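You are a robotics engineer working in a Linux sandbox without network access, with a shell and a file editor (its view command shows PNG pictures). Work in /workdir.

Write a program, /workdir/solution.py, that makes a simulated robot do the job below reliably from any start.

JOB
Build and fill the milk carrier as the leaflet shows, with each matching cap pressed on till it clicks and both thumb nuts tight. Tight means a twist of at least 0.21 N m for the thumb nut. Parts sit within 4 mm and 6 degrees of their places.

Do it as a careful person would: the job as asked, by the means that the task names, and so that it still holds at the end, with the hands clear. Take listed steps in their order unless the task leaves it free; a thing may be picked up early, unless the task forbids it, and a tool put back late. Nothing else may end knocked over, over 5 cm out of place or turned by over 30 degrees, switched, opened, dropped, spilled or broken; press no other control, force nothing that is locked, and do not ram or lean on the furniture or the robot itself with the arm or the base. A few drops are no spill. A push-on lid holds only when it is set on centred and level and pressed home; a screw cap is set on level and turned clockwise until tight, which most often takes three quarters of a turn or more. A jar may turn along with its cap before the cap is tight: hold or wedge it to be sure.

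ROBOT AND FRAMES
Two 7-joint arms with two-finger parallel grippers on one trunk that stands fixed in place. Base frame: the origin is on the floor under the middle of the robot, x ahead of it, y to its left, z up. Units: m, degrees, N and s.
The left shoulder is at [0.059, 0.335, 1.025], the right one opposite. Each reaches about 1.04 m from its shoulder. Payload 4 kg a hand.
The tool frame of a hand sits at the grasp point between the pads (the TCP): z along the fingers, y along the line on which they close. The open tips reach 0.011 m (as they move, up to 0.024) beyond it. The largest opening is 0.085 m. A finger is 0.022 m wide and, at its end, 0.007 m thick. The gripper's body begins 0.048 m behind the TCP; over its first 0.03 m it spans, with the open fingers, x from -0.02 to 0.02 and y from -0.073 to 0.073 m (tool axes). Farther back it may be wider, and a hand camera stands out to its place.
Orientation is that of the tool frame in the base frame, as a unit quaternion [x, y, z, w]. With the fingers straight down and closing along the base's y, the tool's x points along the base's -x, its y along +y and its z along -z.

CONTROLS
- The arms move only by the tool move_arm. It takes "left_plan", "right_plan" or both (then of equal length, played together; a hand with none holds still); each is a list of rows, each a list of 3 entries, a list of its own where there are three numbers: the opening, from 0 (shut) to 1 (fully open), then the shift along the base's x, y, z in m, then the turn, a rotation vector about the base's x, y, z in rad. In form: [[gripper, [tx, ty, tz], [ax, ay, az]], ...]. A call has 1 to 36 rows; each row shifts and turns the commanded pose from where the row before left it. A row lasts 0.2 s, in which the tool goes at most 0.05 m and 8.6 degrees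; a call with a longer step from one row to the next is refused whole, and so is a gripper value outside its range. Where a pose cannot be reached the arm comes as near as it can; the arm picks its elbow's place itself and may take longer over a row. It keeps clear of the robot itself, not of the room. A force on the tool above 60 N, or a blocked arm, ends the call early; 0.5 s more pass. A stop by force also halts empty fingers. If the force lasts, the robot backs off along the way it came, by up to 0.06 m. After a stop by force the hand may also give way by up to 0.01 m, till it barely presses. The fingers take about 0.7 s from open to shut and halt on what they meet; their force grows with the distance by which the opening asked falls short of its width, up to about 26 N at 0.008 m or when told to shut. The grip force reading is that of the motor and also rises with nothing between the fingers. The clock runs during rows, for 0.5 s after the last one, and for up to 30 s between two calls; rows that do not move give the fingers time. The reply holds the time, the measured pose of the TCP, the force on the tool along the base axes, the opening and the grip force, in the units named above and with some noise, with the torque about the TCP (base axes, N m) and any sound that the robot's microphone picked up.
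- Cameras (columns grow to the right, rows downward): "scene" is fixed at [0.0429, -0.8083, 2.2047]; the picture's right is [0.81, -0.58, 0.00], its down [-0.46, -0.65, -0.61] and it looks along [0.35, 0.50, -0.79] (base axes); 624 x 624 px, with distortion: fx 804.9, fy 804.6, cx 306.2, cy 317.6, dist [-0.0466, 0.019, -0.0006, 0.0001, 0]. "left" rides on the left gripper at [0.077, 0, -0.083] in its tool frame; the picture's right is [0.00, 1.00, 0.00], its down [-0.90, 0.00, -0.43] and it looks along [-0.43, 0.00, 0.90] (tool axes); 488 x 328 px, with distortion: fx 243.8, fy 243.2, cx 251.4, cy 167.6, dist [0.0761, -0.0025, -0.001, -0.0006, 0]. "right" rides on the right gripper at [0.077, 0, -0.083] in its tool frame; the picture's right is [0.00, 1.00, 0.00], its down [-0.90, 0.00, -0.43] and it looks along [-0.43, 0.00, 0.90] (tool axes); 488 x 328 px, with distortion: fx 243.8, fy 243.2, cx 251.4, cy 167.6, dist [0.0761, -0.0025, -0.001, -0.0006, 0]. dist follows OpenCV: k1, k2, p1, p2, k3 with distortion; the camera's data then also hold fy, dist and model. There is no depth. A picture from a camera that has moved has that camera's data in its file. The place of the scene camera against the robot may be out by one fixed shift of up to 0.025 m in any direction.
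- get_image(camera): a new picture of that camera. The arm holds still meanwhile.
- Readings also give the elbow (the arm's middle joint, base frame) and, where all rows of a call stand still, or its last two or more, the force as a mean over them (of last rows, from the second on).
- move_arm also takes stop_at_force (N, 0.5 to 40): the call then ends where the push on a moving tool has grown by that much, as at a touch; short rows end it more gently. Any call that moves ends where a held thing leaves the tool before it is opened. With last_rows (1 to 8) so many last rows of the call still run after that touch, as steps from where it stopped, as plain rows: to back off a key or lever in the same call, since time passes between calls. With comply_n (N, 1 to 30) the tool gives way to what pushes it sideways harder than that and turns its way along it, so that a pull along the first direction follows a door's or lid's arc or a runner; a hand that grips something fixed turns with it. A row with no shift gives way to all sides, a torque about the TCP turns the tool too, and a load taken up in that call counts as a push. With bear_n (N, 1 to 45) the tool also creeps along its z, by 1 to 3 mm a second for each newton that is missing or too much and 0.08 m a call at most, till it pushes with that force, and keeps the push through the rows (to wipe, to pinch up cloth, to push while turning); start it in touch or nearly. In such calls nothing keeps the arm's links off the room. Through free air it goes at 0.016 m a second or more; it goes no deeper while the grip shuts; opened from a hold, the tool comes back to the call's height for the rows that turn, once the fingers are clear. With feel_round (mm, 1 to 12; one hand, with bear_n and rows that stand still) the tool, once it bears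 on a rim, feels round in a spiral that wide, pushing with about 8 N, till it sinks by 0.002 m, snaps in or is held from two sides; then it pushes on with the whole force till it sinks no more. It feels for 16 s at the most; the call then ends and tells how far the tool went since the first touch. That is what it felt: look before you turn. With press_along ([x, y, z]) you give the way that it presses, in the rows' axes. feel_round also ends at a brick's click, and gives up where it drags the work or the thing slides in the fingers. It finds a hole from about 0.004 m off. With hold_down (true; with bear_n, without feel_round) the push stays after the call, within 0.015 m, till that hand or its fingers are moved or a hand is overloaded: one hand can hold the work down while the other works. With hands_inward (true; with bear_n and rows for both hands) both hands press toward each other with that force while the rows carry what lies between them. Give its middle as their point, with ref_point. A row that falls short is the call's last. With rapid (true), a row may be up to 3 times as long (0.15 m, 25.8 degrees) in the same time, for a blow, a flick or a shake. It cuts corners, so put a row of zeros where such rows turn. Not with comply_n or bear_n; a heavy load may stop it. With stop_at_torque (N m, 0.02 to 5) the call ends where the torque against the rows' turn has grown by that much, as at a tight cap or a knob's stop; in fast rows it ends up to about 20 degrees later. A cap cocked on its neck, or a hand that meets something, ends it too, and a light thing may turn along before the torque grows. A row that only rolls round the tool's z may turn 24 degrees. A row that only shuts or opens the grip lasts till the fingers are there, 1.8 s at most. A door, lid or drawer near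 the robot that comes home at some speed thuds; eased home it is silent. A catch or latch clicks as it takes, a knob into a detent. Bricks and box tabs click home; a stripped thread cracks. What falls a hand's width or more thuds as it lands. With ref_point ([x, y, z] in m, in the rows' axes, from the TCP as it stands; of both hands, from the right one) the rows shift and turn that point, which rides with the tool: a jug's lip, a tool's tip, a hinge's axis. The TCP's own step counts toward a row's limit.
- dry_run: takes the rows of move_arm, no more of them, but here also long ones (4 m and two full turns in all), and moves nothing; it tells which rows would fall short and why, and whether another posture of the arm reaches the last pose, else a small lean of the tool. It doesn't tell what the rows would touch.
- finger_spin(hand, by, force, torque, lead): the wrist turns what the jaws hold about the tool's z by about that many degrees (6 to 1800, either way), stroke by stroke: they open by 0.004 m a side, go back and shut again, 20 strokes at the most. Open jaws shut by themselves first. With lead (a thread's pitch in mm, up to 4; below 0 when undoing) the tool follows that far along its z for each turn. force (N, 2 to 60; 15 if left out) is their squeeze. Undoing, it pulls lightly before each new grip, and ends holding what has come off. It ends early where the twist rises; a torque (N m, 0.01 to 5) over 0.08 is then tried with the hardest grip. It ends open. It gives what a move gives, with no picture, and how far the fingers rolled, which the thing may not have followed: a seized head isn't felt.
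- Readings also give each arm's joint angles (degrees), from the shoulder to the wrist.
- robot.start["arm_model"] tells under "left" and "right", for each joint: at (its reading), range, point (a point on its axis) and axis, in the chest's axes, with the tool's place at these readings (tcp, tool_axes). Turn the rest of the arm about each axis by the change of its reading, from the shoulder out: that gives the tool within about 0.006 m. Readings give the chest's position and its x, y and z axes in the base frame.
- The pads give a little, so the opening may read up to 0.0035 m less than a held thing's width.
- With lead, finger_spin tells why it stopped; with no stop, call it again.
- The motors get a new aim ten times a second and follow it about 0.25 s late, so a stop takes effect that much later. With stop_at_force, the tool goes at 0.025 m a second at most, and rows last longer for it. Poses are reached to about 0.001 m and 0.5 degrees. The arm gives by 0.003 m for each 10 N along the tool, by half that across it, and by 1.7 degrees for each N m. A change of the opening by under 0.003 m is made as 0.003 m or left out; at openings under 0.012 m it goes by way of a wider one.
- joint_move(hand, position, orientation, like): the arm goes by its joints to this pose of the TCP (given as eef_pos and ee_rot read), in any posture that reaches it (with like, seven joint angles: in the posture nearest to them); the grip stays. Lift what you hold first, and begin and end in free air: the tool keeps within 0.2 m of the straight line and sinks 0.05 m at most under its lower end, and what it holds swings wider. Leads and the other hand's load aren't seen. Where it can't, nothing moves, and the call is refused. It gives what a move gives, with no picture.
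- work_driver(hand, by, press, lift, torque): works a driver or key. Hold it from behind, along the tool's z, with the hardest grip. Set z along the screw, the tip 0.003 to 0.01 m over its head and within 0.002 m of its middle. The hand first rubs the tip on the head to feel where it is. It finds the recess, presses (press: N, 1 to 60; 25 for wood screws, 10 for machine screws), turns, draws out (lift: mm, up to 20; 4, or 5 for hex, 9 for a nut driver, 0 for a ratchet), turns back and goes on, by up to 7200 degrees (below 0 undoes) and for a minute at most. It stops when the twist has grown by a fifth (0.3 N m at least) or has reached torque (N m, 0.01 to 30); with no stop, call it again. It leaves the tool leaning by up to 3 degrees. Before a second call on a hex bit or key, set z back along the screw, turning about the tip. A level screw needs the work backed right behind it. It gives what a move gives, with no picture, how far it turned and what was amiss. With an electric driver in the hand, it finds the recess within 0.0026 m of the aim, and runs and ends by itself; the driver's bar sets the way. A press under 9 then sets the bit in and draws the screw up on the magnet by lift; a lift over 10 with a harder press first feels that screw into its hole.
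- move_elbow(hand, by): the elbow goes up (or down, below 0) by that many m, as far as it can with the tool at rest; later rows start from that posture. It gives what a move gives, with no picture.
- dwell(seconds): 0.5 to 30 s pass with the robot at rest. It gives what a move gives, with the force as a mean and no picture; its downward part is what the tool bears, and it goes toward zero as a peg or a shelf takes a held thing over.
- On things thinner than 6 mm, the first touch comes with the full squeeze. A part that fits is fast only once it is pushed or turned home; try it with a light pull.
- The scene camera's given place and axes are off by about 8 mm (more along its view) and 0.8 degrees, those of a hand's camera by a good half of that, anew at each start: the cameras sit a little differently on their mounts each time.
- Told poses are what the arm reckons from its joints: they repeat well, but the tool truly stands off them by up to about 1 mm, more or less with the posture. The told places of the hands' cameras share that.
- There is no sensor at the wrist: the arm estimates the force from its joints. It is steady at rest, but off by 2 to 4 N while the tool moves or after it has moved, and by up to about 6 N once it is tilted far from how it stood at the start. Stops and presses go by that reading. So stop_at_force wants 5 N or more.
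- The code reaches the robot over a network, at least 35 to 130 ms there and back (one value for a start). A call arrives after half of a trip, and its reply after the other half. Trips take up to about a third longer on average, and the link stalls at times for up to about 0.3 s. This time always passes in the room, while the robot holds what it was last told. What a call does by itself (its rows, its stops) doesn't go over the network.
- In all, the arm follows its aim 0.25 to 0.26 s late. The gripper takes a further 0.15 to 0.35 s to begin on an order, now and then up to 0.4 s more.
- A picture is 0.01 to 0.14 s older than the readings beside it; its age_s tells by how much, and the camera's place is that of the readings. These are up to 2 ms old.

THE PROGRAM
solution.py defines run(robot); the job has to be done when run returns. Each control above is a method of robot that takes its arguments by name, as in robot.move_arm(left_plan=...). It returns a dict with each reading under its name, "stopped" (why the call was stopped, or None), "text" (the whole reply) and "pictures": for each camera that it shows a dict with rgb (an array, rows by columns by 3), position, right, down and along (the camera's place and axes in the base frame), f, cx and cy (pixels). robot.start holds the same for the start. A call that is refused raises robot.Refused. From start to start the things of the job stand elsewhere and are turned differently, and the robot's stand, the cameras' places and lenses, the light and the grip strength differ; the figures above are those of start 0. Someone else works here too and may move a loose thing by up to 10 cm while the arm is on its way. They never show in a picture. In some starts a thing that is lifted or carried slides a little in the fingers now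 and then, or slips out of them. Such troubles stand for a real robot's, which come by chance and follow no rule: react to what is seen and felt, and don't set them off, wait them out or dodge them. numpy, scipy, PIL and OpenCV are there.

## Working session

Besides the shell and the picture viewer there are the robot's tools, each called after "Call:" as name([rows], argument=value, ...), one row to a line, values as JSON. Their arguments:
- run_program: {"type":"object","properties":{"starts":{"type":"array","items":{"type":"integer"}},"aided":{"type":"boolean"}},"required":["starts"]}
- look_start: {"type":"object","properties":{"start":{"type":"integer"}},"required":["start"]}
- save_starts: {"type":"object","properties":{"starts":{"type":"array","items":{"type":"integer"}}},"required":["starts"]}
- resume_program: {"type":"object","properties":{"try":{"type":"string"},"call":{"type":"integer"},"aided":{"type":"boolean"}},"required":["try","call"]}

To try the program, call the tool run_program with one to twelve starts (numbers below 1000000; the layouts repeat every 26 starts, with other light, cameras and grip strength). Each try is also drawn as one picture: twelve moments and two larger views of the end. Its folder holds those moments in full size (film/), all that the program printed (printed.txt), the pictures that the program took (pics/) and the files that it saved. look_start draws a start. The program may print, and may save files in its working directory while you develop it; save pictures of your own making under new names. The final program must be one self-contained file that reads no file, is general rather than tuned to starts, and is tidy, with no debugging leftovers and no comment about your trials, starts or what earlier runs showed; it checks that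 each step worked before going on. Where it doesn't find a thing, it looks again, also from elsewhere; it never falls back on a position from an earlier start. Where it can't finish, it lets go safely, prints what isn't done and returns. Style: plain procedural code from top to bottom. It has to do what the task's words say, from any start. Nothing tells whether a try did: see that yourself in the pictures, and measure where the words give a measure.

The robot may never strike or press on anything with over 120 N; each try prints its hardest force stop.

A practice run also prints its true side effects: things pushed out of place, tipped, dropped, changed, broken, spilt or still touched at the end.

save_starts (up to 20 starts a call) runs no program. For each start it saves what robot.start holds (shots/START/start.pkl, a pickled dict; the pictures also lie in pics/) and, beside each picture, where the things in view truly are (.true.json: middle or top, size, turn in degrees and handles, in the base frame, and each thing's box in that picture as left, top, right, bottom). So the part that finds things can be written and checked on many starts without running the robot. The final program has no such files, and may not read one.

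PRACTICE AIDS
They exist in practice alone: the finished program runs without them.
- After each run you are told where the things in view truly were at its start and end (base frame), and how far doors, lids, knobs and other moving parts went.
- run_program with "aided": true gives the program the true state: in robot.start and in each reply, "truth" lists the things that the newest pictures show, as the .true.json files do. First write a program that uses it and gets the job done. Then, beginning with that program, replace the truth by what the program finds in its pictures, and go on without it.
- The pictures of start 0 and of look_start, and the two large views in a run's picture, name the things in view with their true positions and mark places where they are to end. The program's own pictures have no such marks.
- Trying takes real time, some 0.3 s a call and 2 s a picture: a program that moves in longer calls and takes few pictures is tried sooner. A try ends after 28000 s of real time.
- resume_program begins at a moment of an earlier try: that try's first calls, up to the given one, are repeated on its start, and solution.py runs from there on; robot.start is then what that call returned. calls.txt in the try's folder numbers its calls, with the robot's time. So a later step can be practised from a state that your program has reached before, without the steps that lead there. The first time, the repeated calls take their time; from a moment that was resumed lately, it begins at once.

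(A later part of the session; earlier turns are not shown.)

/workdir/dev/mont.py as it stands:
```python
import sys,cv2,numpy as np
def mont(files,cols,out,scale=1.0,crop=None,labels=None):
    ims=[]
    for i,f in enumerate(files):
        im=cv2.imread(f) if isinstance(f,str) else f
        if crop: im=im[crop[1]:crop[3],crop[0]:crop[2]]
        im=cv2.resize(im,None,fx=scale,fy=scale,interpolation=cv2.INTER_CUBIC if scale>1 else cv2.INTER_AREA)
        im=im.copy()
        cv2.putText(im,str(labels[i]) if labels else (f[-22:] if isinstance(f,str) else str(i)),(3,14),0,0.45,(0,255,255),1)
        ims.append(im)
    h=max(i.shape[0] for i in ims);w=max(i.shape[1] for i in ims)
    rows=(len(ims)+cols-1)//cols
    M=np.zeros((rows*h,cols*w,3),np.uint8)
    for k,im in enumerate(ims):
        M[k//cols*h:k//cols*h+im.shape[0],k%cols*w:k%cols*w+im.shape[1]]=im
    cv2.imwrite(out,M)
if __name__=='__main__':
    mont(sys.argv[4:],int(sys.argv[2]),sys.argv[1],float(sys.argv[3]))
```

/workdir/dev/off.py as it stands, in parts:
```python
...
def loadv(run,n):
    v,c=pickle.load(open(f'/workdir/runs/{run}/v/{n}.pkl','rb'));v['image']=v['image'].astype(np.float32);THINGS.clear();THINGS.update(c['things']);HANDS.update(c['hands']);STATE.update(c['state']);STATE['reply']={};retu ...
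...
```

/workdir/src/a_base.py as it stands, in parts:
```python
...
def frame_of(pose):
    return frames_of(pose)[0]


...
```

```bash
cd /workdir; cat src/f_handle.py src/g_build.py; cat dev/hooks.py dev/head.py solution.py dev/show.py dev/off.py
```

```text
# ---------------------------------------------------------------- taking and putting down

def apart(first, second):
    """The distance and the angle between two frames."""
    step = np.linalg.inv(first) @ second
    return np.linalg.norm(step[:3, 3]), np.linalg.norm(cv2.Rodrigues(step[:3, :3])[0])


def aim_at(side, where):
    """The pose for a tool frame near the hand's present one."""
    return pose_of(side, where, HANDS[side]["aim"][3])


def close_in(name, side, grip):
    """Bring the open hand over the thing, looking on the way. Returns whether the thing is still where it was."""
    width, spare = GRIPS[THINGS[name]["kind"]][:2]
    before = THINGS[name]["at"]
    hover = pose_of(side, backed(before @ grip, HOVER))
    rise = CRUISE + 0.01 - lowest(hover, hand_boxes(width))[0]
    if rise > 0.02:
        travel(side, within_reach(side, hover + rise * UP), width + 2 * spare)
        if refresh([snap(side)]):
            return False
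    travel(side, hover, width + 2 * spare)
    views = [snap(side)]
    if not locate(name, views):
        if THINGS[name]["kind"] in LOOSE:
            find_again(name, views)
        return False
    shift, turn = apart(before, THINGS[name]["at"])
    return shift < 0.006 and turn < 6 * DEG


def between_pads(side, name, planned):
    """A thing's frame in the tool frame, once the pads have centred and squared it."""
    grip = np.linalg.inv(tool(side)) @ THINGS[name]["at"]
    square = np.eye(4)
    square[:3, :3] = cv2.Rodrigues(np.cross(grip[:3, :3] @ planned[:3, 1], [0, 1, 0]))[0]
    grip = square @ grip
    return frame(y=-placed(grip, planned[:3, 3])[1]) @ grip


def let_go(side, of_kind):
    """Open the fingers a little and draw the hand back along them."""
    width, spare = GRIPS[of_kind][:2]
    HANDS[side]["holds"] = None
    move(side, opening=max(width + 2 * spare, 0.0125), rest=2)
    move(side, aim_at(side, backed(frame_of(HANDS[side]["aim"]), HOVER)), step=0.01, rest=1)


def take(name, chosen):
    """Pick a thing up as planned. Returns whether it is in the hand."""
    side, grip, of_kind = chosen["side"], chosen["grip"], THINGS[name]["kind"]
    if not close_in(name, side, grip):
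        return False
    at = THINGS[name]["at"] @ grip
    stopped = move(side, aim_at(side, backed(at, 0.8 * HOVER)), aim_at(side, at), step=0.005, rest=1, stop_at_force=8)
    if not stopped:
        move(side, opening=0.0, rest=2)
    if stopped or not is_held(side, name):
        let_go(side, of_kind)
        return False
    HANDS[side].update(holds=name, grip=between_pads(side, name, grip))
    move(side, HANDS[side]["aim"] + GRIPS[of_kind][5] * UP, step=0.005, stop_at_force=20)
    check_held(side)
    return True


def holding_at(side, where):
    """The pose that brings the held thing to this frame."""
    return pose_of(side, where @ np.linalg.inv(HANDS[side]["grip"]))


def look_at_load(side, views):
    """Take from the views how the held thing lies between the pads."""
    name, grip = HANDS[side]["holds"], HANDS[side]["grip"]
    across, closing, along, middle = np.linalg.inv(grip)[:3].T
    ways = np.array([[*across, 0, 0, 0], [*along, 0, 0, 0], np.concatenate([np.cross(middle, closing), closing]) / 0.06])
    share = align(name, views, 0.004, ways, np.full(3, 1000.0))[0]
    HANDS[side]["grip"] = np.linalg.inv(views[0]["tool"]) @ THINGS[name]["at"]
    return share


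def put_down(side, spot):
    name = HANDS[side]["holds"]
    travel(side, holding_at(side, frame(z=0.025) @ spot))
    look_at_load(side, [snap(side)])
    move(side, holding_at(side, frame(z=0.008) @ spot), step=0.005, stop_at_force=8)
    move(side, holding_at(side, frame(z=-0.0015) @ spot), step=0.002, stop_at_force=8)
    let_go(side, THINGS[name]["kind"])
    THINGS[name]["at"] = spot
    views = [snap(side)]
    if not locate(name, views):
        find_again(name, views)


def finished(floor):
    """The boxes of the carrier with all its boards, standing there."""
    boards = [seat @ KINDS[of_kind]["boxes"] for of_kind, seats in SEATS.items() if of_kind not in LOOSE for seat in seats]
    return floor @ np.concatenate([KINDS["floor"]["boxes"], *boards])


def surroundings(floor):
    """The boxes of the fixed things and of the carrier, once it is built there."""
    return np.concatenate([boxes_of(["table", "leaflet", "rack"]), finished(floor)])


def free_spots(name, keep_clear):
    """Places on the open table for a loose thing, those with room around them and near the arms first."""
    model, table, views = model_of(name), THINGS["table"]["at"], STATE["survey"]
    yaws = np.arange(0, model["symmetry"] or 0.1, 30 * DEG)
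    spots = np.array([table @ frame(x, -y, 0, yaw) for x in np.arange(0.04, 0.4, 0.02) for y in np.arange(0.08, 1.1, 0.02) for yaw in yaws])
    distance = np.min([np.linalg.norm(spots[:, :2, 3] - HANDS[side]["shoulder"][:2], axis=1) for side in STATE["sides"]], axis=0)
    spots, distance = spots[distance < 0.82], distance[distance < 0.82]
    around = np.abs(model["boxes"][0, [0, 1], [0, 1]]).max() if not model["symmetry"] else model["boxes"][0, [0, 1], [0, 1]]
    hits, shown = probe(views, [cover_map(view, []) for view in views], probes((GREY, oblong(*(around + np.full(2, 0.02))), 0)),
                        np.column_stack([spots[:, :3, 3], np.arctan2(spots[:, 1, 0], spots[:, 0, 0])]), False)
    inside = np.linalg.inv(table) @ spots @ model["boxes"][0]
    on_table = ((hits > 0.3 * shown).all(1) | (inside[:, 1, 3] > -0.7)) & (inside[:, 0, 3] - np.abs(inside[:, 0, :3]).sum(1) > 0.015)
    spots, distance = spots[on_table], distance[on_table]
    fixed = np.concatenate([boxes_but(name, "table"), boxes_of(["table"])[:1], keep_clear])
    free = np.concatenate([gaps(spots[first:first + 300, None] @ model["boxes"][:4], fixed, 0.07) for first in range(0, len(spots), 300)])
    merit = free - 0.25 * np.maximum(np.abs(distance - 0.56) - 0.1, 0) - 0.02 * np.linalg.norm(spots[:, :2, 3] - THINGS[name]["at"][:2, 3], axis=1)
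    return [spots[i] for i in np.argsort(-merit) if free[i] > 0.015]


def set_aside(name, floor, keep_clear=np.zeros((0, 4, 4)), depth=0):
    """Move a loose thing to a spot from which it can go into the carrier, once that stands at `floor`."""
    of_kind = THINGS[name]["kind"]
    slants = SLANTS.get(of_kind, (0,))
    for _ in range(5):
        where, chosen = THINGS[name]["at"], None
        if plan(of_kind, where, [[where]], boxes_but(name), slants=slants):
            for spot in free_spots(name, np.concatenate([finished(floor), keep_clear]))[:120:2]:
                chosen = plan(of_kind, where, [[frame(z=0.025) @ spot, spot]], boxes_but(name), slants=slants)
                if chosen and plan_seating(of_kind, spot, SEATS[of_kind], floor, surroundings(floor)):
                    break
                chosen = None
        if chosen and take(name, chosen):
            return put_down(chosen["side"], chosen["way"][-1])
        if not chosen:
            near = [other_name for other_name in loose_things() if other_name != name and gaps(boxes_of([name])[None], boxes_of([other_name]), 0.08)[0] < 0.08]
            if not near or depth > 1:
                break
            set_aside(max(near, key=lambda n: np.ptp(model_of(n)["edges"][:, 2]) - apart(where, THINGS[n]["at"])[0]), floor, keep_clear, depth + 1)
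    raise Trouble(f"the {of_kind} could not be moved to a better place")


# ---------------------------------------------------------------- making room to work

def is_workable(floor):
    """Whether the arms reach every seat of the boards and nuts with the floor standing there."""
    nothing = np.zeros((0, 4, 4))
    for of_kind in ("end board", "side board", "nut"):
        for seat in SEATS[of_kind]:
            sources = [floor @ seat] if of_kind == "nut" else [THINGS["rack"]["at"] @ frame(0, y, z) for _, k, y, z in RACK if k == of_kind]
            chosen = plan_seating(of_kind, sources[0], [seat], floor, nothing)
            if not chosen or chosen["merit"] < 0.014:
                return False
    return True


def working_place():
    """Where the floor is to stand: where it is, or else near the table's front edge, beside the rack."""
    floor, table = THINGS["floor"]["at"], THINGS["table"]["at"]
    if is_workable(floor):
        return floor
    beside = (np.linalg.inv(table) @ THINGS["rack"]["at"])[1, 3] - 0.2
    places = [table @ frame(0.12, beside - shift, 0.016, 4 * DEG) for shift in np.arange(0, 0.12, 0.005)]
    return next(place for place in places if gaps((place @ KINDS["floor"]["boxes"])[None], boxes_of(["rack"]))[0] > 0.02)


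def floor_path(goal, count):
    start = THINGS["floor"]["at"]
    turn = wrapped(yaw_of(goal) - yaw_of(start))
    return np.array([frame(*(start[:3, 3] + t * (goal - start)[:3, 3]), yaw_of(start) + t * turn) for t in np.linspace(0, 1, count)])


def shift_floor(goal):
    """Take the floor by its two rods and carry it to the goal, just above the table."""
    views = watch(THINGS["floor"]["at"][:3, 3], 0.33)
    if refresh(views) or not locate("floor", views):
        return
    grips, costs = grips_of("floor")
    path, holds = floor_path(goal, 28), {}
    for side, y in zip(SIDES, (ROD, -ROD)):
        options = np.concatenate([frame(0, y, 0, yaw) @ grips for yaw in (0, np.pi / 6, -np.pi / 6)])
        merit = rate(side, "floor", path[[0, -1]] @ options[:, None], 0, boxes_but(*members("floor"))) - np.tile(costs, 3)
        if not np.isfinite(merit.max()):
            raise Trouble("the rods of the floor are out of reach")
        holds[side] = options[np.argmax(merit)]
    for side in by_distance(HANDS["left"]["aim"]):
        go(side, pose_of(side, backed(path[0] @ holds[side], HOVER)), 0.026)
    if locate("floor", [snap(side) for side in SIDES]) and apart(path[0], THINGS["floor"]["at"])[0] < 0.006:
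        path = floor_path(goal, 28)
        stopped = [move(side, aim_at(side, path[0] @ holds[side]), step=0.005, stop_at_force=8) for side in SIDES]
        if not any(stopped):
            for side in SIDES:
                HANDS[side]["opening"] = 0.0
            play({side: np.tile(HANDS[side]["aim"], (6, 1)) for side in SIDES})
            if all(is_held(side, "floor") for side in SIDES):
                lifted = np.array([frame(z=0.003) @ path[0], *(frame(z=0.006) @ path), frame(z=0.003) @ path[-1], path[-1], path[-1]])
                play({side: np.vstack([HANDS[side]["aim"], poses_of(side, lifted @ holds[side])]) for side in SIDES}, stop_at_force=25)
                left, right = (placed(tool(side) @ np.linalg.inv(holds[side]), [0, y, 0]) for side, y in zip(SIDES, (ROD, -ROD)))
                set_frame("floor", frame(*(left + right)[:2] / 2, TABLE + 0.016, np.arctan2((right - left)[0], (left - right)[1])))
        for side in SIDES:
            let_go(side, "floor")
        locate("floor", [snap(side) for side in SIDES])


def make_room():
    """Move the floor to where the arms can work on it, and move the loose things that would be out of their reach."""
    goal = working_place()
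    for _ in range(4):
        if apart(goal, THINGS["floor"]["at"])[0] < 0.008:
            break
        swept = floor_path(goal, 6) @ KINDS["floor"]["boxes"][0]
        for name in loose_things():
            if gaps(boxes_of([name])[None], swept)[0] < 0.012:
                set_aside(name, goal, swept)
        shift_floor(goal)
    floor = THINGS["floor"]["at"]
    later = np.concatenate([surroundings(floor), [floor @ box(-0.055, 0.055, -0.07, 0.07, 0, 0.145)]])
    for name in loose_things():
        of_kind, where = THINGS[name]["kind"], THINGS[name]["at"]
        if not plan(of_kind, where, [[where]], later, np.arange(-30, 31, 5), SLANTS.get(of_kind, (0,))):
            set_aside(name, floor)


# ---------------------------------------------------------------- building

def on_floor(name):
    """A thing's frame in the frame of the carrier's floor."""
    return np.linalg.inv(THINGS["floor"]["at"]) @ THINGS[name]["at"]


def line_up(side, where):
    """Hold the part at this frame on the carrier, going by what the camera sees of both."""
    for _ in range(3):
        views = [snap(side)]
        look_at_load(side, views)
        if not locate("floor", views):
            raise Trouble("the carrier is not where it was")
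        goal = holding_at(side, THINGS["floor"]["at"] @ where)
        shift, turn = apart(on_floor(HANDS[side]["holds"]), where)
        if shift < 0.0004 and turn < 0.4 * DEG:
            return
        move(side, goal, step=0.003, turn=2 * DEG, rest=2, stop_at_force=8)
        if shift < 0.002:
            return


def height_over(side, seat):
    return on_floor(HANDS[side]["holds"])[2, 3] - seat[2, 3]


def insert(side, way):
    """Lead the held part along its way and push it home. Returns whether it got there."""
    floor, seat = THINGS["floor"]["at"], way[-1]
    travel(side, holding_at(side, floor @ way[0]))
    line_up(side, way[0])
    for where in way[1:-1]:
        move(side, holding_at(side, THINGS["floor"]["at"] @ where), step=0.004, turn=2 * DEG, rest=2, stop_at_force=8)
        line_up(side, where)
    for _ in range(4):
        goal = HANDS[side]["aim"] - UP * (height_over(side, seat) + 0.002)
        move(side, goal, step=0.002, rest=2, stop_at_force=8)
        check_held(side)
        if height_over(side, seat) < 0.0015:
            return True
        take_reply(STATE["robot"].move_arm(**{side + "_plan": [[0.0, [0, 0, 0], [0, 0, 0]]] * 2}, bear_n=10, feel_round=3, press_along=[0, 0, -1]))
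        HANDS[side]["aim"] = read_pose(side)
    return False


def seat_part(of_kind, seat, paint=None):
    """Bring a part of this kind, and of this colour, to its seat on the carrier."""
    for _ in range(8):
        names = [name for name, thing in THINGS.items() if thing["kind"] == of_kind and not thing["seated"] and thing.get("paint") == paint]
        floor = THINGS["floor"]["at"]
        options = [(plan_seating(of_kind, THINGS[name]["at"], [seat], floor, boxes_but(name)), name) for name in names]
        chosen, name = max(options, key=lambda option: option[0]["merit"] if option[0] else -np.inf)
        if not chosen:
            if of_kind not in LOOSE:
                break
            set_aside(name, floor)
        elif take(name, chosen):
            side = chosen["side"]
            if not insert(side, np.linalg.inv(floor) @ chosen["way"]):
                break
            let_go(side, of_kind)
            THINGS[name].update(seated=True, at=THINGS["floor"]["at"] @ np.linalg.inv(floor) @ chosen["way"][-1])
            locate("floor", [snap(side)])
            return
    raise Trouble(f"the {of_kind} could not be seated")


def build_boards():
    for of_kind in ("end board", "long divider", "side board", "short divider"):
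        for seat in SEATS[of_kind]:
            seat_part(of_kind, seat)
# development hooks, exec'd after src in the same namespace
import time,pickle,os,sys,traceback
np.set_printoptions(precision=4,suppress=True,linewidth=200)
LOG=open('log.txt','w',buffering=1)
CALLS=[0];PICS=[0];VIEWS=[]
def log(*a): print(f"[{CALLS[0]} t{STATE['reply'].get('clock',0):.0f} p{PICS[0]}]",*a,file=LOG)
def r3(x,n=1): return np.round(np.asarray(x,float),n).tolist()
def fr(f): return f"{r3(f[:3,3]*1000)} rot{r3(Rotation.from_matrix(f[:3,:3]).as_rotvec()/DEG)}"
class Spy:
    def __init__(s,r): s._r=r;s.start=r.start;s.Refused=r.Refused
    def __getattr__(s,n):
        f=getattr(s._r,n)
        def g(**k):
            t=time.time();rep=f(**k);CALLS[0]+=1
            if n=='get_image': PICS[0]+=1
            else:
                opts={a:b for a,b in k.items() if 'plan' not in a};sides=[h for h in SIDES if h+'_plan' in k or k.get('hand')==h]
                extra={a:b for a,b in rep.items() if not a.startswith(('left','right','chest')) and a not in('text','pictures','truth','clock','stopped')}
                for h in sides:
                    w=''
                    if 'table' in THINGS: w=f"wall {-placed(np.linalg.inv(THINGS['table']['at']),rep[h+'_elbow'])[1]:.2f}"
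                    print(f"   [{CALLS[0]} t{rep['clock']:.0f}] {n} {h} {len(k.get(h+'_plan',[]))} {opts} pos{r3(np.array(rep[h+'_eef_pos'])*1000)} F{r3(rep[h+'_ft_force'])} op{rep[h+'_opening']*1000:.1f} j7 {rep[h+'_joint angles'][6]} ez{rep[h+'_elbow'][2]:.2f} {w} {rep['stopped'] or ''} {extra or ''}",file=LOG)
            if 'truth' in rep: STATE['truth']=rep['truth']
            return rep
        return g
def overlay(v,names=None,z=2):
    im=cv2.resize(np.clip(v['image'][:,:,::-1]*1.2,0,255).astype(np.uint8),None,fx=z,fy=z,interpolation=cv2.INTER_CUBIC)
    for n in names or THINGS:
        s=trace(v,n,0.001)
        if not s: continue
        pl,w=peaks(s,np.zeros(len(s['pixels'])),1.5)
        for p,a,b in zip(s['pixels'],pl,w):
            cv2.circle(im,tuple((((p+.5)*z-.5)*16).astype(int).tolist()),14,(0,255,0) if b>.3 and abs(a)<.8 else (255,0,255),-1,cv2.LINE_AA,4)
    return im
def state(full=False):
    import copy
    return copy.deepcopy({'things':THINGS,'hands':HANDS,'state':{k:v for k,v in STATE.items() if k not in('robot','reply') and (full or k!='survey')},'calls':CALLS[0],'pics':PICS[0]})
def checkpoint(tag=''):
    os.makedirs('ck',exist_ok=True);pickle.dump(state(True),open(f'ck/{CALLS[0]}.pkl','wb'));log('CHECKPOINT',CALLS[0],tag)
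def restore(robot,path):
    c=pickle.load(open(path,'rb'));STATE.clear();STATE.update(c['state'],robot=robot,reply=robot.start);THINGS.clear();THINGS.update(c['things']);HANDS.update(c['hands']);CALLS[0]=c['calls'];PICS[0]=c['pics']
_snap=snap
def snap(camera):
    v=_snap(camera);v['n']=PICS[0];os.makedirs('v',exist_ok=True)
    pickle.dump((dict(v,image=v['image'].astype(np.uint8)),state()),open(f"v/{PICS[0]}.pkl",'wb'));return v
def wrap(name,before=None,after=None):
    if name not in globals(): return
    f=globals()[name]
    def g(*a,**k):
        c=before(*a,**k) if before else None;t=time.process_time()
        r=f(*a,**k)
        if after: after(r,c,time.process_time()-t,*a,**k)
        return r
    globals()[name]=g
def _al(r,c,t,name,views,span,*a,**k):
    if name!='trial' and len(views)<3 and STATE.get('ceiling')==CRUISE: log('align',name,[v.get('n') for v in views],span,'share %.2f'%r[0],'sig',r3(r[1]*1000,2),'d',fr(np.linalg.inv(c)@THINGS[name]['at']))
wrap('align',lambda name,*a,**k:THINGS[name]['at'].copy(),_al)
wrap('search',None,lambda r,c,t,k,n,*a,**kw:log('search',k,n,[r3(w[:2,3]*1000,0) for w in r],'%.1fs'%t))
wrap('plan',None,lambda r,c,t,n,*a,**kw:CPU.update(plan=CPU.get('plan',0)+t))
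CPU={}
wrap('take',lambda n,r:log('TAKE',n,r['side'],round(r['merit']*1000,1),'grip',fr(r['grip']),'to',fr(r['way'][-1])),lambda r,*a:log('took',r))
wrap('set_aside',lambda n,*a,**k:log('SET ASIDE',n),lambda *a,**k:checkpoint_here('aside'))
wrap('find_again',lambda n,*a:log('FIND AGAIN',n))
wrap('shift_floor',lambda g:log('SLIDE',fr(g)))
wrap('route',None,lambda r,c,t,*a:log('route %.1fs'%t) if t>1.5 else 0)
wrap('calibrate',None,lambda r,c,t,*a:log('mounts',[r3(HANDS[s]['mount']*1000) for s in SIDES]))
def truth_errors():
    out=[]
    for t in STATE.get('truth',STATE['robot'].start.get('truth',[])):
        for key,k in (('floor','floor'),('end b','end board'),('side b','side board'),('long','long divider'),('short','short divider'),('block','block'),('bottle','bottle'),('bar','bar'),('nut','nut')):
            if key in t['name']:
                c=[(placed(T['at'],[0,0.003 if k=='end board' else 0,0])[:2]-t['centre'][:2])*1000 for T in THINGS.values() if T['kind']==k]
                out.append(round(float(min(np.linalg.norm(c,axis=1))),1) if c else None)
    return out

def checkpoint_here(tag=''):
    take_reply(STATE['robot'].dwell(seconds=0.5));checkpoint(tag)
def guarded(f,*a):
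    try: f(*a);return True
    except Exception: print(traceback.format_exc()[-700:]);log(traceback.format_exc())
wrap('seat_part',lambda k,s,*a:log('SEAT',k,fr(s)),lambda r,c,t,k,*a:checkpoint_here('seated '+k))
wrap('height_over',None,lambda r,c,t,side,seat:log('part',fr(np.linalg.inv(seat)@on_floor(HANDS[side]['holds']))))
import glob
for _f in sorted(glob.glob('/workdir/src/*.py'))+['/workdir/dev/hooks.py']: exec(compile(open(_f).read(),_f,'exec'))
exec(open('/workdir/dev/head.py').read())
def run(robot):
    robot=Spy(robot);begin(robot)
    guarded(survey) and (checkpoint_here('survey') or guarded(make_room)) and (checkpoint_here('room') or guarded(build_boards))
    print(CALLS,PICS,round(time.process_time()),CPU)
# python show.py RUN z cols n1 n2 ... : overlays of stored views, each with the state stored at the next picture where the thing didn't move
import sys,os;run=os.path.abspath(sys.argv[1]);os.chdir('/tmp');sys.path.insert(0,'/workdir/dev')
exec(open('/workdir/dev/head.py').read())
from mont import mont
def loadv(n,run=run):
    v,c=pickle.load(open(f'{run}/v/{n}.pkl','rb'));v['image']=v['image'].astype(np.float32);THINGS.clear();THINGS.update(c['things']);HANDS.update(c['hands']);STATE.update(c['state']);STATE['reply']={};return v
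if __name__=='__main__':
    z=float(sys.argv[2]);ns=sys.argv[4:]
    mont([overlay(loadv(int(n)),z=z) for n in ns],int(sys.argv[3]),'/tmp/m.png',1,labels=ns)
import sys,os;sys.path.insert(0,'/workdir/dev');os.chdir('/tmp')
exec(open('/workdir/dev/head.py').read())
from mont import mont
class R0: start={}
def ck(run,n): restore(R0,f'/workdir/runs/{run}/ck/{n}.pkl')
def loadv(run,n):
    v,c=pickle.load(open(f'/workdir/runs/{run}/v/{n}.pkl','rb'));v['image']=v['image'].astype(np.float32);THINGS.clear();THINGS.update(c['things']);HANDS.update(c['hands']);STATE.update(c['state']);STATE['reply']={};return v
def top(extra=(),s=900):
    T=np.linalg.inv(THINGS['table']['at']);im=np.full((int(.62*s),int(1.2*s),3),60,np.uint8)
    def draw(B,col):
        for b in B:
            c=(T@b@np.array(list(itertools.product((-1,1),(-1,1),(-1,1),(1,)))).T).T
            cv2.polylines(im,[cv2.convexHull(np.c_[-c[:,1]*s+20,(.6-c[:,0])*s].astype(np.int32))],True,col,1)
    for n,t in THINGS.items(): draw(boxes_of([n])[:4] if t['kind'] in LOOSE else boxes_of([n]),{'red':(0,0,255),'green':(0,255,0)}.get(t.get('paint'),(255,255,255)))
    for B,col in extra: draw(B,col)
    return im
```

```bash
cd /workdir; for s in 0 8; do echo == $s; awk '/SEAT/{p=1} p' runs/016_start$s/log.txt | cut -c1-230; done; ls runs/016_start0/ck runs/016_start8/ck
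```

```text
== 0
[84 t214 p28] SEAT end board [0.0, -91.0, 0.0] rot[0.0, 0.0, 0.0]
[84 t214 p28] TAKE end board 1 left 22.3 grip [-31.5, 0.0, 158.5] rot[179.8, 0.0, 9.4] to [612.0, -67.9, 756.0] rot[0.0, 0.0, 4.6]
   [85 t217] move_arm right 8 {} pos[435.9, -303.4, 1100.4] F[0.2, 0.6, 1.3] op26.0 j7 4.0 ez1.45 wall 0.90  
   [86 t221] move_arm left 14 {} pos[718.0, 376.6, 958.0] F[-1.3, 1.4, -0.7] op20.0 j7 3.5 ez1.30 wall 0.21  
[87 t221 p29] align end board 1 [29] 0.003 share 0.72 sig [0.15, 0.04, 0.1] d [0.2, -0.7, 0.0] rot[0.0, 0.0, 0.2]
   [88 t224] move_arm left 10 {'stop_at_force': 8} pos[722.6, 375.3, 918.2] F[-1.2, 0.7, -0.7] op20.0 j7 2.8 ez1.29 wall 0.21  
   [89 t225] move_arm left 2 {} pos[722.5, 375.2, 918.0] F[-1.5, 0.8, -0.6] op9.9 j7 2.8 ez1.29 wall 0.21  
   [90 t227] move_arm left 5 {'stop_at_force': 20} pos[722.4, 375.4, 942.1] F[-0.1, 1.1, -3.4] op9.9 j7 3.0 ez1.29 wall 0.21  
[90 t227 p29] took True
   [91 t234] move_arm left 34 {} pos[576.3, -48.5, 958.2] F[-1.2, 0.6, -2.9] op9.9 j7 -45.9 ez1.31 wall 0.43  
[92 t234 p30] align end board 1 [30] 0.004 share 0.21 sig [0.18, 0.33, 0.36] d [6.0, 0.0, 2.3] rot[0.0, -1.5, -0.0]
[92 t234 p30] align floor [30] 0.003 share 0.99 sig [0.07, 0.07, 0.12] d [-0.4, -0.2, 0.0] rot[0.0, 0.0, -0.1]
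   [93 t236] move_arm left 3 {'stop_at_force': 8} pos[574.2, -49.1, 956.6] F[-0.4, 1.7, -4.4] op9.9 j7 -45.4 ez1.31 wall 0.43  
[94 t236 p31] align end board 1 [31] 0.004 share 0.42 sig [0.14, 0.29, 0.27] d [2.7, 0.0, 1.7] rot[0.0, -0.7, -0.0]
[94 t236 p31] align floor [31] 0.003 share 0.99 sig [0.06, 0.07, 0.11] d [0.3, 0.1, 0.0] rot[0.0, 0.0, -0.0]
   [95 t237] move_arm left 3 {'stop_at_force': 8} pos[573.4, -48.4, 955.7] F[-0.2, -0.6, -3.0] op9.9 j7 -45.0 ez1.31 wall 0.43  
[96 t237 p32] align end board 1 [32] 0.004 share 0.41 sig [0.14, 0.26, 0.26] d [0.2, 0.0, 0.4] rot[-0.0, 0.0, 0.0]
[96 t237 p32] align floor [32] 0.003 share 0.99 sig [0.08, 0.07, 0.14] d [0.0, -0.1, 0.0] rot[0.0, 0.0, -0.0]
   [97 t239] move_arm left 3 {'stop_at_force': 8} pos[573.4, -48.3, 955.2] F[-0.3, -0.7, -3.1] op9.9 j7 -45.1 ez1.31 wall 0.43  
   [98 t241] move_arm left 11 {'stop_at_force': 8} pos[575.0, -69.0, 931.2] F[-1.5, 0.6, 2.1] op9.9 j7 -46.5 ez1.29 wall 0.44  
[99 t241 p33] align end board 1 [33] 0.004 share 0.41 sig [0.13, 0.28, 0.27] d [-1.5, -0.0, -0.1] rot[-0.0, 0.5, 0.0]
[99 t241 p33] align floor [33] 0.003 share 1.00 sig [0.11, 0.06, 0.16] d [0.3, 0.1, 0.0] rot[0.0, 0.0, 0.0]
   [100 t243] move_arm left 3 {'stop_at_force': 8} pos[575.2, -69.0, 930.6] F[-1.5, 0.4, 2.1] op9.9 j7 -46.7 ez1.29 wall 0.44  
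[101 t243 p34] align end board 1 [34] 0.004 share 0.40 sig [0.14, 0.28, 0.27] d [-1.1, -0.0, -0.3] rot[-0.0, 0.4, 0.0]
[101 t243 p34] align floor [34] 0.003 share 1.00 sig [0.11, 0.06, 0.16] d [0.0, 0.0, 0.0] rot[0.0, 0.0, 0.0]
   [102 t244] move_arm left 3 {'stop_at_force': 8} pos[575.3, -68.3, 930.1] F[-1.5, -0.8, 1.6] op9.9 j7 -46.7 ez1.29 wall 0.44  
[103 t244 p35] align end board 1 [35] 0.004 share 0.43 sig [0.14, 0.28, 0.27] d [0.3, 0.0, 0.3] rot[0.0, -0.0, -0.0]
[103 t244 p35] align floor [35] 0.003 share 1.00 sig [0.08, 0.06, 0.14] d [-0.2, -0.1, 0.0] rot[0.0, 0.0, -0.1]
   [104 t246] move_arm left 3 {'stop_at_force': 8} pos[575.1, -68.4, 930.0] F[-1.1, -0.6, 1.9] op9.9 j7 -46.9 ez1.29 wall 0.44  
[104 t246 p35] part [-0.6, 2.6, 19.6] rot[0.0, -0.2, 0.2]
   [105 t247] move_arm left 13 {'stop_at_force': 8} pos[574.7, -69.0, 929.5] F[-1.7, -0.5, 0.2] op9.9 j7 -47.0 ez1.29 wall 0.44 stopped in row 5 (left hand): the force on the tool changed by as much as was asked; the commanded pos
[105 t247 p35] part [-0.4, 1.7, 19.3] rot[-0.1, -0.4, 0.2]
   [106 t265] move_arm left 2 {'bear_n': 10, 'feel_round': 3, 'press_along': [0, 0, -1]} pos[575.2, -70.7, 928.0] F[2.6, 0.9, 5.5] op9.9 j7 -48.8 ez1.29 wall 0.45  {'the left tool went since the first touch': [0.0006, -0.0018, -0.
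[106 t265 p35] part [0.6, 1.3, 17.9] rot[-0.1, -0.7, 2.2]
   [107 t266] move_arm left 12 {'stop_at_force': 8} pos[574.9, -71.0, 927.9] F[1.3, 0.4, -0.5] op9.9 j7 -48.1 ez1.29 wall 0.45 stopped in row 6 (left hand): the force on the tool changed by as much as was asked; the commanded pose
[107 t266 p35] part [0.6, 0.6, 17.9] rot[-0.0, -0.8, 1.2]
   [108 t284] move_arm left 2 {'bear_n': 10, 'feel_round': 3, 'press_along': [0, 0, -1]} pos[570.9, -71.4, 927.4] F[1.6, 0.0, 5.1] op9.9 j7 -49.4 ez1.29 wall 0.45  {'the left tool went since the first touch': [-0.002, 0.0001, -0.0
[108 t284 p35] part [-4.4, 0.4, 17.2] rot[-0.4, -0.4, 2.8]
   [109 t285] move_arm left 12 {'stop_at_force': 8} pos[570.2, -71.8, 927.1] F[1.2, 0.4, -0.9] op9.9 j7 -48.3 ez1.29 wall 0.45 stopped in row 5 (left hand): the force on the tool changed by as much as was asked; the commanded pose
[109 t285 p35] part [-6.0, 0.2, 16.7] rot[-0.1, -0.1, 1.8]
   [110 t302] move_arm left 2 {'bear_n': 10, 'feel_round': 3, 'press_along': [0, 0, -1]} pos[567.4, -68.7, 926.1] F[1.8, -1.7, 4.4] op9.9 j7 -48.1 ez1.30 wall 0.44  {'the left tool went since the first touch': [-0.0015, 0.0021, -0
[110 t302 p35] part [-8.0, 1.9, 15.8] rot[-0.7, -0.3, 1.8]
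   [111 t304] move_arm left 11 {'stop_at_force': 8} pos[569.1, -68.8, 925.7] F[1.1, 0.1, 0.2] op9.9 j7 -48.2 ez1.30 wall 0.44 stopped in row 5 (left hand): the force on the tool changed by as much as was asked; the commanded pose 
[111 t304 p35] part [-5.4, 2.0, 15.6] rot[-0.6, -0.7, 1.8]
   [112 t321] move_arm left 2 {'bear_n': 10, 'feel_round': 3, 'press_along': [0, 0, -1]} pos[566.1, -69.4, 925.0] F[2.5, 0.2, 5.4] op9.9 j7 -47.8 ez1.31 wall 0.44  {'the left tool went since the first touch': [-0.003, 0.0001, -0.0
[112 t321 p35] Traceback (most recent call last):
  File "/workdir/dev/hooks.py", line 79, in guarded
    try: f(*a);return True
         ~^^^^
  File "/workdir/src/g_build.py", line 74, in build_boards
    seat_part(of_kind, seat)
    ~~~~~~~~~^^^^^^^^^^^^^^^
  File "/workdir/dev/hooks.py", line 51, in g
    r=f(*a,**k)
  File "/workdir/src/g_build.py", line 68, in seat_part
    raise Trouble(f"the {of_kind} could not be seated")
<run_path>.Trouble: the end board could not be seated

== 8
[28 t77 p12] SEAT end board [0.0, -91.0, 0.0] rot[0.0, 0.0, 0.0]
[28 t77 p12] TAKE end board 1 right 22.2 grip [-31.5, 0.0, 158.5] rot[179.8, 0.0, 9.4] to [341.1, -653.3, 756.0] rot[0.0, 0.0, -44.8]
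   [29 t83] move_arm right 17 {} pos[645.6, -323.9, 959.0] F[-2.2, -1.2, -0.9] op20.1 j7 -54.3 ez1.35 wall 0.44  
[30 t83 p13] align end board 1 [13] 0.003 share 0.89 sig [0.1, 0.04, 0.09] d [0.6, -0.7, 0.0] rot[0.0, 0.0, 0.5]
   [31 t86] move_arm right 10 {'stop_at_force': 8} pos[647.7, -328.1, 919.6] F[-1.2, -2.0, -0.6] op20.1 j7 -54.1 ez1.34 wall 0.43  
   [32 t87] move_arm right 2 {} pos[647.7, -328.1, 919.8] F[-1.4, -2.3, -0.2] op9.9 j7 -54.1 ez1.34 wall 0.43  
   [33 t89] move_arm right 5 {'stop_at_force': 20} pos[647.6, -328.0, 943.9] F[-1.9, -2.7, -4.1] op9.9 j7 -53.5 ez1.35 wall 0.44  
[33 t89 p13] took True
   [34 t96] move_arm right 34 {} pos[334.7, -614.8, 962.0] F[-1.6, -2.2, -4.1] op9.9 j7 2.7 ez1.43 wall 0.62  
[35 t96 p14] align end board 1 [14] 0.004 share 0.40 sig [0.16, 0.28, 0.28] d [5.5, 0.0, 2.4] rot[0.0, -1.5, 0.0]
[35 t96 p14] align floor [14] 0.003 share 0.95 sig [0.06, 0.08, 0.12] d [-0.1, 0.7, -0.0] rot[0.0, 0.0, 0.1]
   [36 t98] move_arm right 3 {'stop_at_force': 8} pos[334.2, -613.3, 960.1] F[-1.2, -1.4, -3.9] op9.9 j7 3.0 ez1.43 wall 0.62  
[37 t98 p15] align end board 1 [15] 0.004 share 0.43 sig [0.14, 0.27, 0.26] d [1.0, 0.0, 0.7] rot[0.0, -0.2, 0.0]
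[37 t98 p15] align floor [15] 0.003 share 0.98 sig [0.06, 0.08, 0.12] d [-0.1, 0.2, -0.0] rot[0.0, 0.0, -0.1]
   [38 t99] move_arm right 3 {'stop_at_force': 8} pos[334.0, -612.4, 959.9] F[-1.1, -1.5, -3.6] op9.9 j7 2.9 ez1.43 wall 0.63  
[39 t99 p16] align end board 1 [16] 0.004 share 0.43 sig [0.14, 0.33, 0.28] d [-0.3, -0.0, 0.3] rot[-0.0, 0.1, -0.0]
[39 t99 p16] align floor [16] 0.003 share 0.93 sig [0.06, 0.08, 0.12] d [-0.1, -0.1, -0.0] rot[0.0, 0.0, 0.0]
   [40 t101] move_arm right 3 {'stop_at_force': 8} pos[332.8, -612.7, 959.2] F[-0.8, -2.0, -3.6] op9.9 j7 3.0 ez1.43 wall 0.63  
   [41 t104] move_arm right 11 {'stop_at_force': 8} pos[319.1, -626.5, 933.2] F[-0.4, -1.1, -3.0] op9.9 j7 6.7 ez1.43 wall 0.63  
[42 t104 p17] align end board 1 [17] 0.004 share 0.43 sig [0.14, 0.29, 0.26] d [-0.8, -0.0, -0.2] rot[-0.0, 0.2, -0.0]
[42 t104 p17] align floor [17] 0.003 share 0.83 sig [0.06, 0.07, 0.12] d [-0.2, 0.3, -0.0] rot[0.0, 0.0, 0.0]
   [43 t105] move_arm right 3 {'stop_at_force': 8} pos[319.1, -626.5, 933.4] F[-0.5, -1.3, -3.1] op9.9 j7 6.7 ez1.43 wall 0.63  
[44 t105 p18] align end board 1 [18] 0.004 share 0.39 sig [0.14, 0.31, 0.27] d [-0.7, -0.0, 0.0] rot[-0.0, 0.2, -0.0]
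[44 t105 p18] align floor [18] 0.003 share 0.84 sig [0.06, 0.07, 0.12] d [-0.1, 0.0, -0.0] rot[0.0, 0.0, -0.0]
   [45 t106] move_arm right 3 {'stop_at_force': 8} pos[319.0, -626.4, 933.1] F[-0.3, -1.3, -3.0] op9.9 j7 6.3 ez1.43 wall 0.63  
[46 t106 p19] align end board 1 [19] 0.004 share 0.40 sig [0.14, 0.31, 0.27] d [-0.5, -0.0, 0.0] rot[-0.0, 0.2, -0.0]
[46 t106 p19] align floor [19] 0.003 share 0.85 sig [0.06, 0.07, 0.12] d [0.0, -0.1, -0.0] rot[0.0, 0.0, 0.0]
   [47 t108] move_arm right 3 {'stop_at_force': 8} pos[319.0, -626.5, 933.1] F[-0.4, -1.2, -2.7] op9.9 j7 6.3 ez1.43 wall 0.63  
[47 t108 p19] part [-1.3, 2.0, 19.8] rot[-0.3, 0.3, 0.2]
   [48 t109] move_arm right 13 {'stop_at_force': 8} pos[318.4, -626.2, 931.4] F[-1.1, -0.8, -1.2] op9.9 j7 6.7 ez1.43 wall 0.63 stopped in row 4 (right hand): the force on the tool changed by as much as was asked; the commanded po
[48 t109 p19] part [-0.8, 2.2, 18.4] rot[-0.1, -0.2, 0.2]
   [49 t118] move_arm right 2 {'bear_n': 10, 'feel_round': 3, 'press_along': [0, 0, -1]} pos[318.7, -630.4, 917.5] F[-1.6, -1.7, 0.3] op9.9 j7 6.9 ez1.43 wall 0.63 stopped in row 2 (right hand): it sank and bears again, or is held
[49 t118 p19] part [0.6, -0.6, 4.1] rot[0.0, 0.5, -0.5]
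   [50 t120] move_arm right 6 {'stop_at_force': 8} pos[318.6, -630.4, 917.5] F[-1.9, -1.6, 0.1] op9.9 j7 7.0 ez1.43 wall 0.63 stopped in row 4 (right hand): the force on the tool changed by as much as was asked; the commanded pose
[50 t120 p19] part [0.5, -0.7, 4.1] rot[0.0, 0.5, -0.5]
   [51 t137] move_arm right 2 {'bear_n': 10, 'feel_round': 3, 'press_along': [0, 0, -1]} pos[317.6, -629.5, 917.3] F[1.1, -7.6, 4.2] op9.9 j7 8.5 ez1.43 wall 0.63  {'the right tool went since the first touch': [-0.0008, 0.0011, 0.
[51 t137 p19] part [1.7, -0.4, 4.4] rot[-0.1, -0.4, 0.8]
   [52 t138] move_arm right 6 {'stop_at_force': 8} pos[318.2, -630.1, 917.3] F[-1.8, -2.9, -0.7] op9.9 j7 8.7 ez1.43 wall 0.63 stopped in row 4 (right hand): the force on the tool changed by as much as was asked; the commanded pos
[52 t138 p19] part [2.4, -0.2, 4.4] rot[-0.0, -0.4, 0.8]
   [53 t156] move_arm right 2 {'bear_n': 10, 'feel_round': 3, 'press_along': [0, 0, -1]} pos[317.6, -630.1, 916.7] F[-1.1, -5.2, 4.6] op9.9 j7 6.6 ez1.43 wall 0.63  {'the right tool went since the first touch': [-0.0009, 0.0004, -
[53 t156 p19] part [3.6, -2.2, 4.2] rot[-0.2, -1.0, -1.2]
   [54 t157] move_arm right 6 {'stop_at_force': 8} pos[318.0, -630.3, 916.5] F[-1.9, -2.2, -1.4] op9.9 j7 7.5 ez1.43 wall 0.63 stopped in row 5 (right hand): the force on the tool changed by as much as was asked; the commanded pos
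[54 t157 p19] part [4.8, -1.2, 4.1] rot[0.0, -1.2, -0.7]
   [55 t174] move_arm right 2 {'bear_n': 10, 'feel_round': 3, 'press_along': [0, 0, -1]} pos[318.7, -628.3, 916.2] F[-0.6, -6.5, 5.7] op9.9 j7 7.8 ez1.43 wall 0.63  {'the right tool went since the first touch': [0.0005, 0.0023, -0
[55 t174 p19] Traceback (most recent call last):
  File "/workdir/dev/hooks.py", line 79, in guarded
    try: f(*a);return True
         ~^^^^
  File "/workdir/src/g_build.py", line 74, in build_boards
    seat_part(of_kind, seat)
    ~~~~~~~~~^^^^^^^^^^^^^^^
  File "/workdir/dev/hooks.py", line 51, in g
    r=f(*a,**k)
  File "/workdir/src/g_build.py", line 68, in seat_part
    raise Trouble(f"the {of_kind} could not be seated")
<run_path>.Trouble: the end board could not be seated

runs/016_start0/ck:
36.pkl
51.pkl
67.pkl
84.pkl

runs/016_start8/ck:
27.pkl
28.pkl
```

```bash
cd /workdir; export OMP_NUM_THREADS=1; python dev/show.py runs/016_start0 1.6 2 29 30 33 35
```

```text
(no output)
```

View /tmp/m.png

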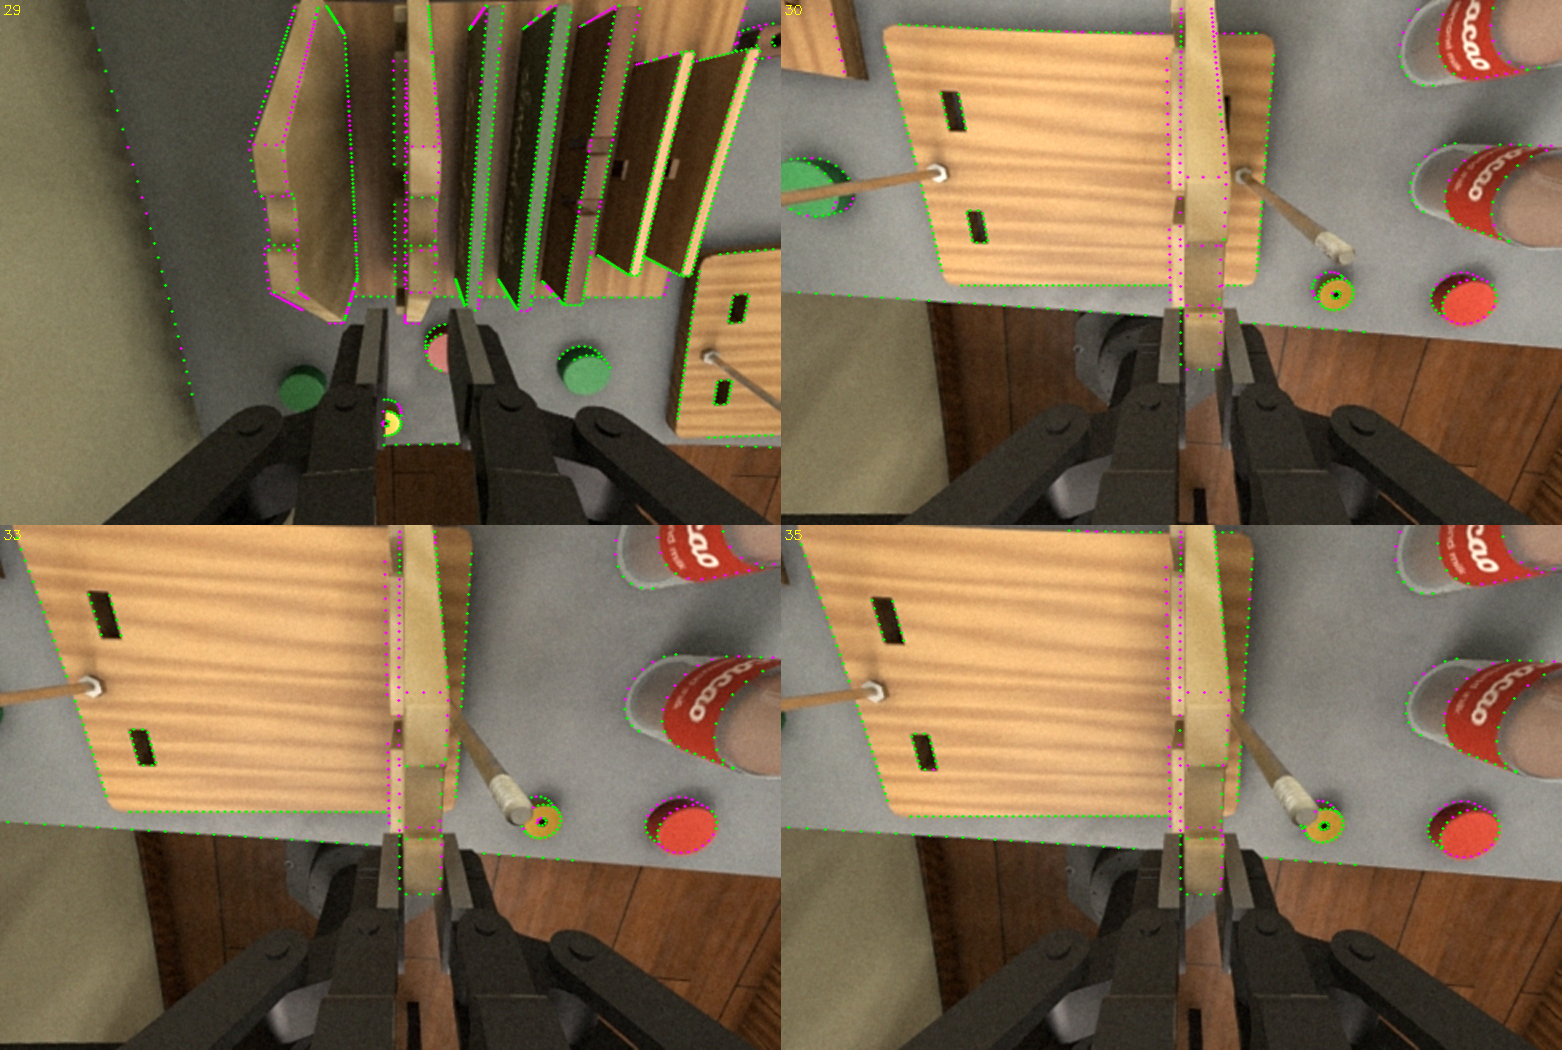

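```bash
cd /workdir; export OMP_NUM_THREADS=1; cat > dev/e1.py <<'E'
exec(open('/workdir/dev/off.py').read())
import glob
for run in sys.argv[1:]:
  for n in range(1,len(glob.glob(f'/workdir/runs/{run}/v/*.pkl'))+1):
    v=loadv(run,n);s=v['camera'];a=frame_of(HANDS[s]['aim'])
    print(n,s,r3(a[:3,3]*1000,0),r3((v['tool']-a)[:3,3]*1000),r3(Rotation.from_matrix(v['tool'][:3,:3]@a[:3,:3].T).as_rotvec()/DEG,2),HANDS[s]['holds'])
E
python dev/e1.py 016_start0 016_start8
```

```text
1 left [659.0, 117.0, 1082.0] [-0.1, 0.3, -0.2] [-0.19, 0.11, 0.25] None
2 left [633.0, -50.0, 1019.0] [-0.7, 0.2, -0.2] [0.0, -0.01, 0.16] None
3 left [667.0, 31.0, 1033.0] [-0.4, -0.6, -0.5] [-0.12, -0.07, 0.22] None
4 left [711.0, 106.0, 1019.0] [-0.8, 0.5, -0.3] [0.09, 0.21, 0.25] None
5 right [714.0, -77.0, 1019.0] [0.7, -0.4, -0.1] [-0.28, -0.22, 0.1] None
6 right [668.0, -3.0, 1033.0] [0.5, -0.6, 0.5] [-0.09, -0.35, 0.11] None
7 right [631.0, 77.0, 1019.0] [1.5, -1.3, 0.2] [0.17, 0.22, 0.2] None
8 left [591.0, 160.0, 1082.0] [-0.4, -0.2, -0.0] [-0.03, -0.04, 0.0] None
9 left [640.0, 395.0, 1082.0] [-0.8, -0.1, -0.2] [-0.06, -0.08, 0.01] None
10 left [589.0, 461.0, 1082.0] [-1.1, -0.4, -0.4] [-0.02, -0.06, 0.09] None
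11 left [696.0, 431.0, 1072.0] [-0.6, -0.8, -0.3] [-0.08, 0.09, 0.08] None
12 left [695.0, 81.0, 1072.0] [-1.2, -0.4, -0.7] [-0.09, 0.11, 0.1] None
13 right [548.0, -18.0, 1082.0] [0.3, -0.8, 0.3] [-0.06, -0.23, 0.13] None
14 right [694.0, -269.0, 1072.0] [1.1, -2.2, -0.1] [-0.16, -0.05, 0.1] None
15 right [547.0, -318.0, 1082.0] [0.7, -1.0, 0.2] [0.13, -0.25, -0.02] None
16 right [542.0, 61.0, 933.0] [1.2, -1.0, 0.2] [-0.04, -0.05, 0.13] None
17 right [542.0, 61.0, 806.0] [1.0, -1.4, 0.3] [-0.01, -0.06, 0.09] None
18 right [522.0, -278.0, 791.0] [0.7, -1.3, -0.4] [-0.11, -0.26, 0.08] cap 4
19 right [519.0, -277.0, 804.0] [1.4, -1.7, 0.6] [0.01, -0.03, 0.1] None
20 left [545.0, -103.0, 934.0] [-1.0, 0.9, -0.4] [-0.02, -0.13, 0.06] None
21 left [545.0, -103.0, 807.0] [-0.9, 1.1, -0.7] [-0.01, -0.11, 0.07] None
22 left [523.0, 401.0, 791.0] [-0.9, 1.3, -0.7] [0.13, -0.09, 0.32] nut 2
23 left [520.0, 400.0, 804.0] [0.3, 1.4, -0.6] [0.13, -0.1, 0.34] None
24 left [665.0, 35.0, 978.0] [-0.3, 1.8, -0.7] [-0.04, -0.1, 0.21] None
25 left [696.0, 130.0, 991.0] [0.2, 1.4, -1.0] [-0.05, -0.07, 0.45] None
26 right [688.0, -92.0, 991.0] [1.8, -0.4, 0.2] [0.05, -0.15, 0.2] None
27 left [592.0, 134.0, 991.0] [-0.7, 1.8, -0.1] [0.02, 0.13, 0.08] None
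28 right [607.0, -87.0, 991.0] [2.0, -0.5, 0.7] [0.21, -0.08, 0.05] None
29 left [719.0, 375.0, 958.0] [-1.1, 2.0, -0.3] [0.1, 0.21, 0.06] None
30 left [578.0, -51.0, 959.0] [-1.8, 2.0, -0.8] [-0.09, -0.05, 0.07] end board 1
31 left [576.0, -51.0, 958.0] [-1.4, 1.8, -1.0] [0.02, 0.04, 0.13] end board 1
32 left [575.0, -51.0, 956.0] [-1.7, 2.4, -0.7] [-0.05, 0.09, 0.12] end board 1
33 left [576.0, -71.0, 930.0] [-1.4, 1.9, 1.3] [0.01, -0.18, 0.17] end board 1
34 left [577.0, -71.0, 930.0] [-1.6, 1.7, 0.8] [-0.25, -0.25, 0.14] end board 1
35 left [577.0, -71.0, 930.0] [-1.7, 2.4, 0.3] [-0.03, -0.09, 0.06] end board 1
1 right [344.0, -588.0, 1082.0] [0.3, 0.6, 0.4] [0.2, -0.03, 0.36] None
2 right [324.0, -644.0, 1019.0] [0.2, 0.3, 0.8] [0.12, 0.22, 0.18] None
3 right [372.0, -570.0, 1033.0] [1.0, 0.8, 0.6] [-0.13, 0.04, -0.0] None
4 right [429.0, -504.0, 1019.0] [0.9, 1.7, 1.1] [-0.05, -0.06, -0.05] None
5 right [399.0, -410.0, 1082.0] [1.6, 1.5, 0.5] [0.17, -0.18, -0.06] None
6 right [578.0, -250.0, 1082.0] [1.4, 1.2, 0.2] [0.14, -0.12, -0.02] None
7 right [634.0, -193.0, 1082.0] [1.5, 1.8, 0.1] [-0.07, 0.13, 0.06] None
8 right [689.0, -290.0, 1072.0] [1.2, 1.0, 0.2] [-0.07, -0.03, -0.01] None
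9 right [442.0, -538.0, 1072.0] [1.1, 0.9, 1.3] [-0.03, -0.07, -0.0] None
10 right [268.0, -506.0, 1082.0] [2.1, 1.7, 0.4] [-0.07, -0.15, 0.29] None
11 right [196.0, -787.0, 1072.0] [2.0, 0.9, 0.7] [-0.12, 0.24, 0.02] None
12 right [56.0, -719.0, 1082.0] [1.6, 1.0, 0.9] [-0.14, -0.23, -0.09] None
13 right [644.0, -326.0, 958.0] [1.9, 1.6, 0.7] [0.05, 0.06, 0.22] None
14 right [333.0, -617.0, 961.0] [2.0, 2.0, 1.2] [0.11, 0.3, 0.26] end board 1
15 right [332.0, -615.0, 959.0] [2.1, 2.0, 0.8] [0.09, -0.07, 0.14] end board 1
16 right [332.0, -615.0, 959.0] [2.1, 2.3, 1.2] [-0.09, -0.23, 0.22] end board 1
17 right [318.0, -629.0, 932.0] [1.5, 2.4, 0.8] [0.03, -0.12, 0.18] end board 1
18 right [318.0, -629.0, 932.0] [1.3, 2.2, 1.0] [0.19, 0.03, 0.18] end board 1
19 right [318.0, -629.0, 932.0] [1.3, 2.1, 0.9] [-0.1, 0.21, 0.21] end board 1
```

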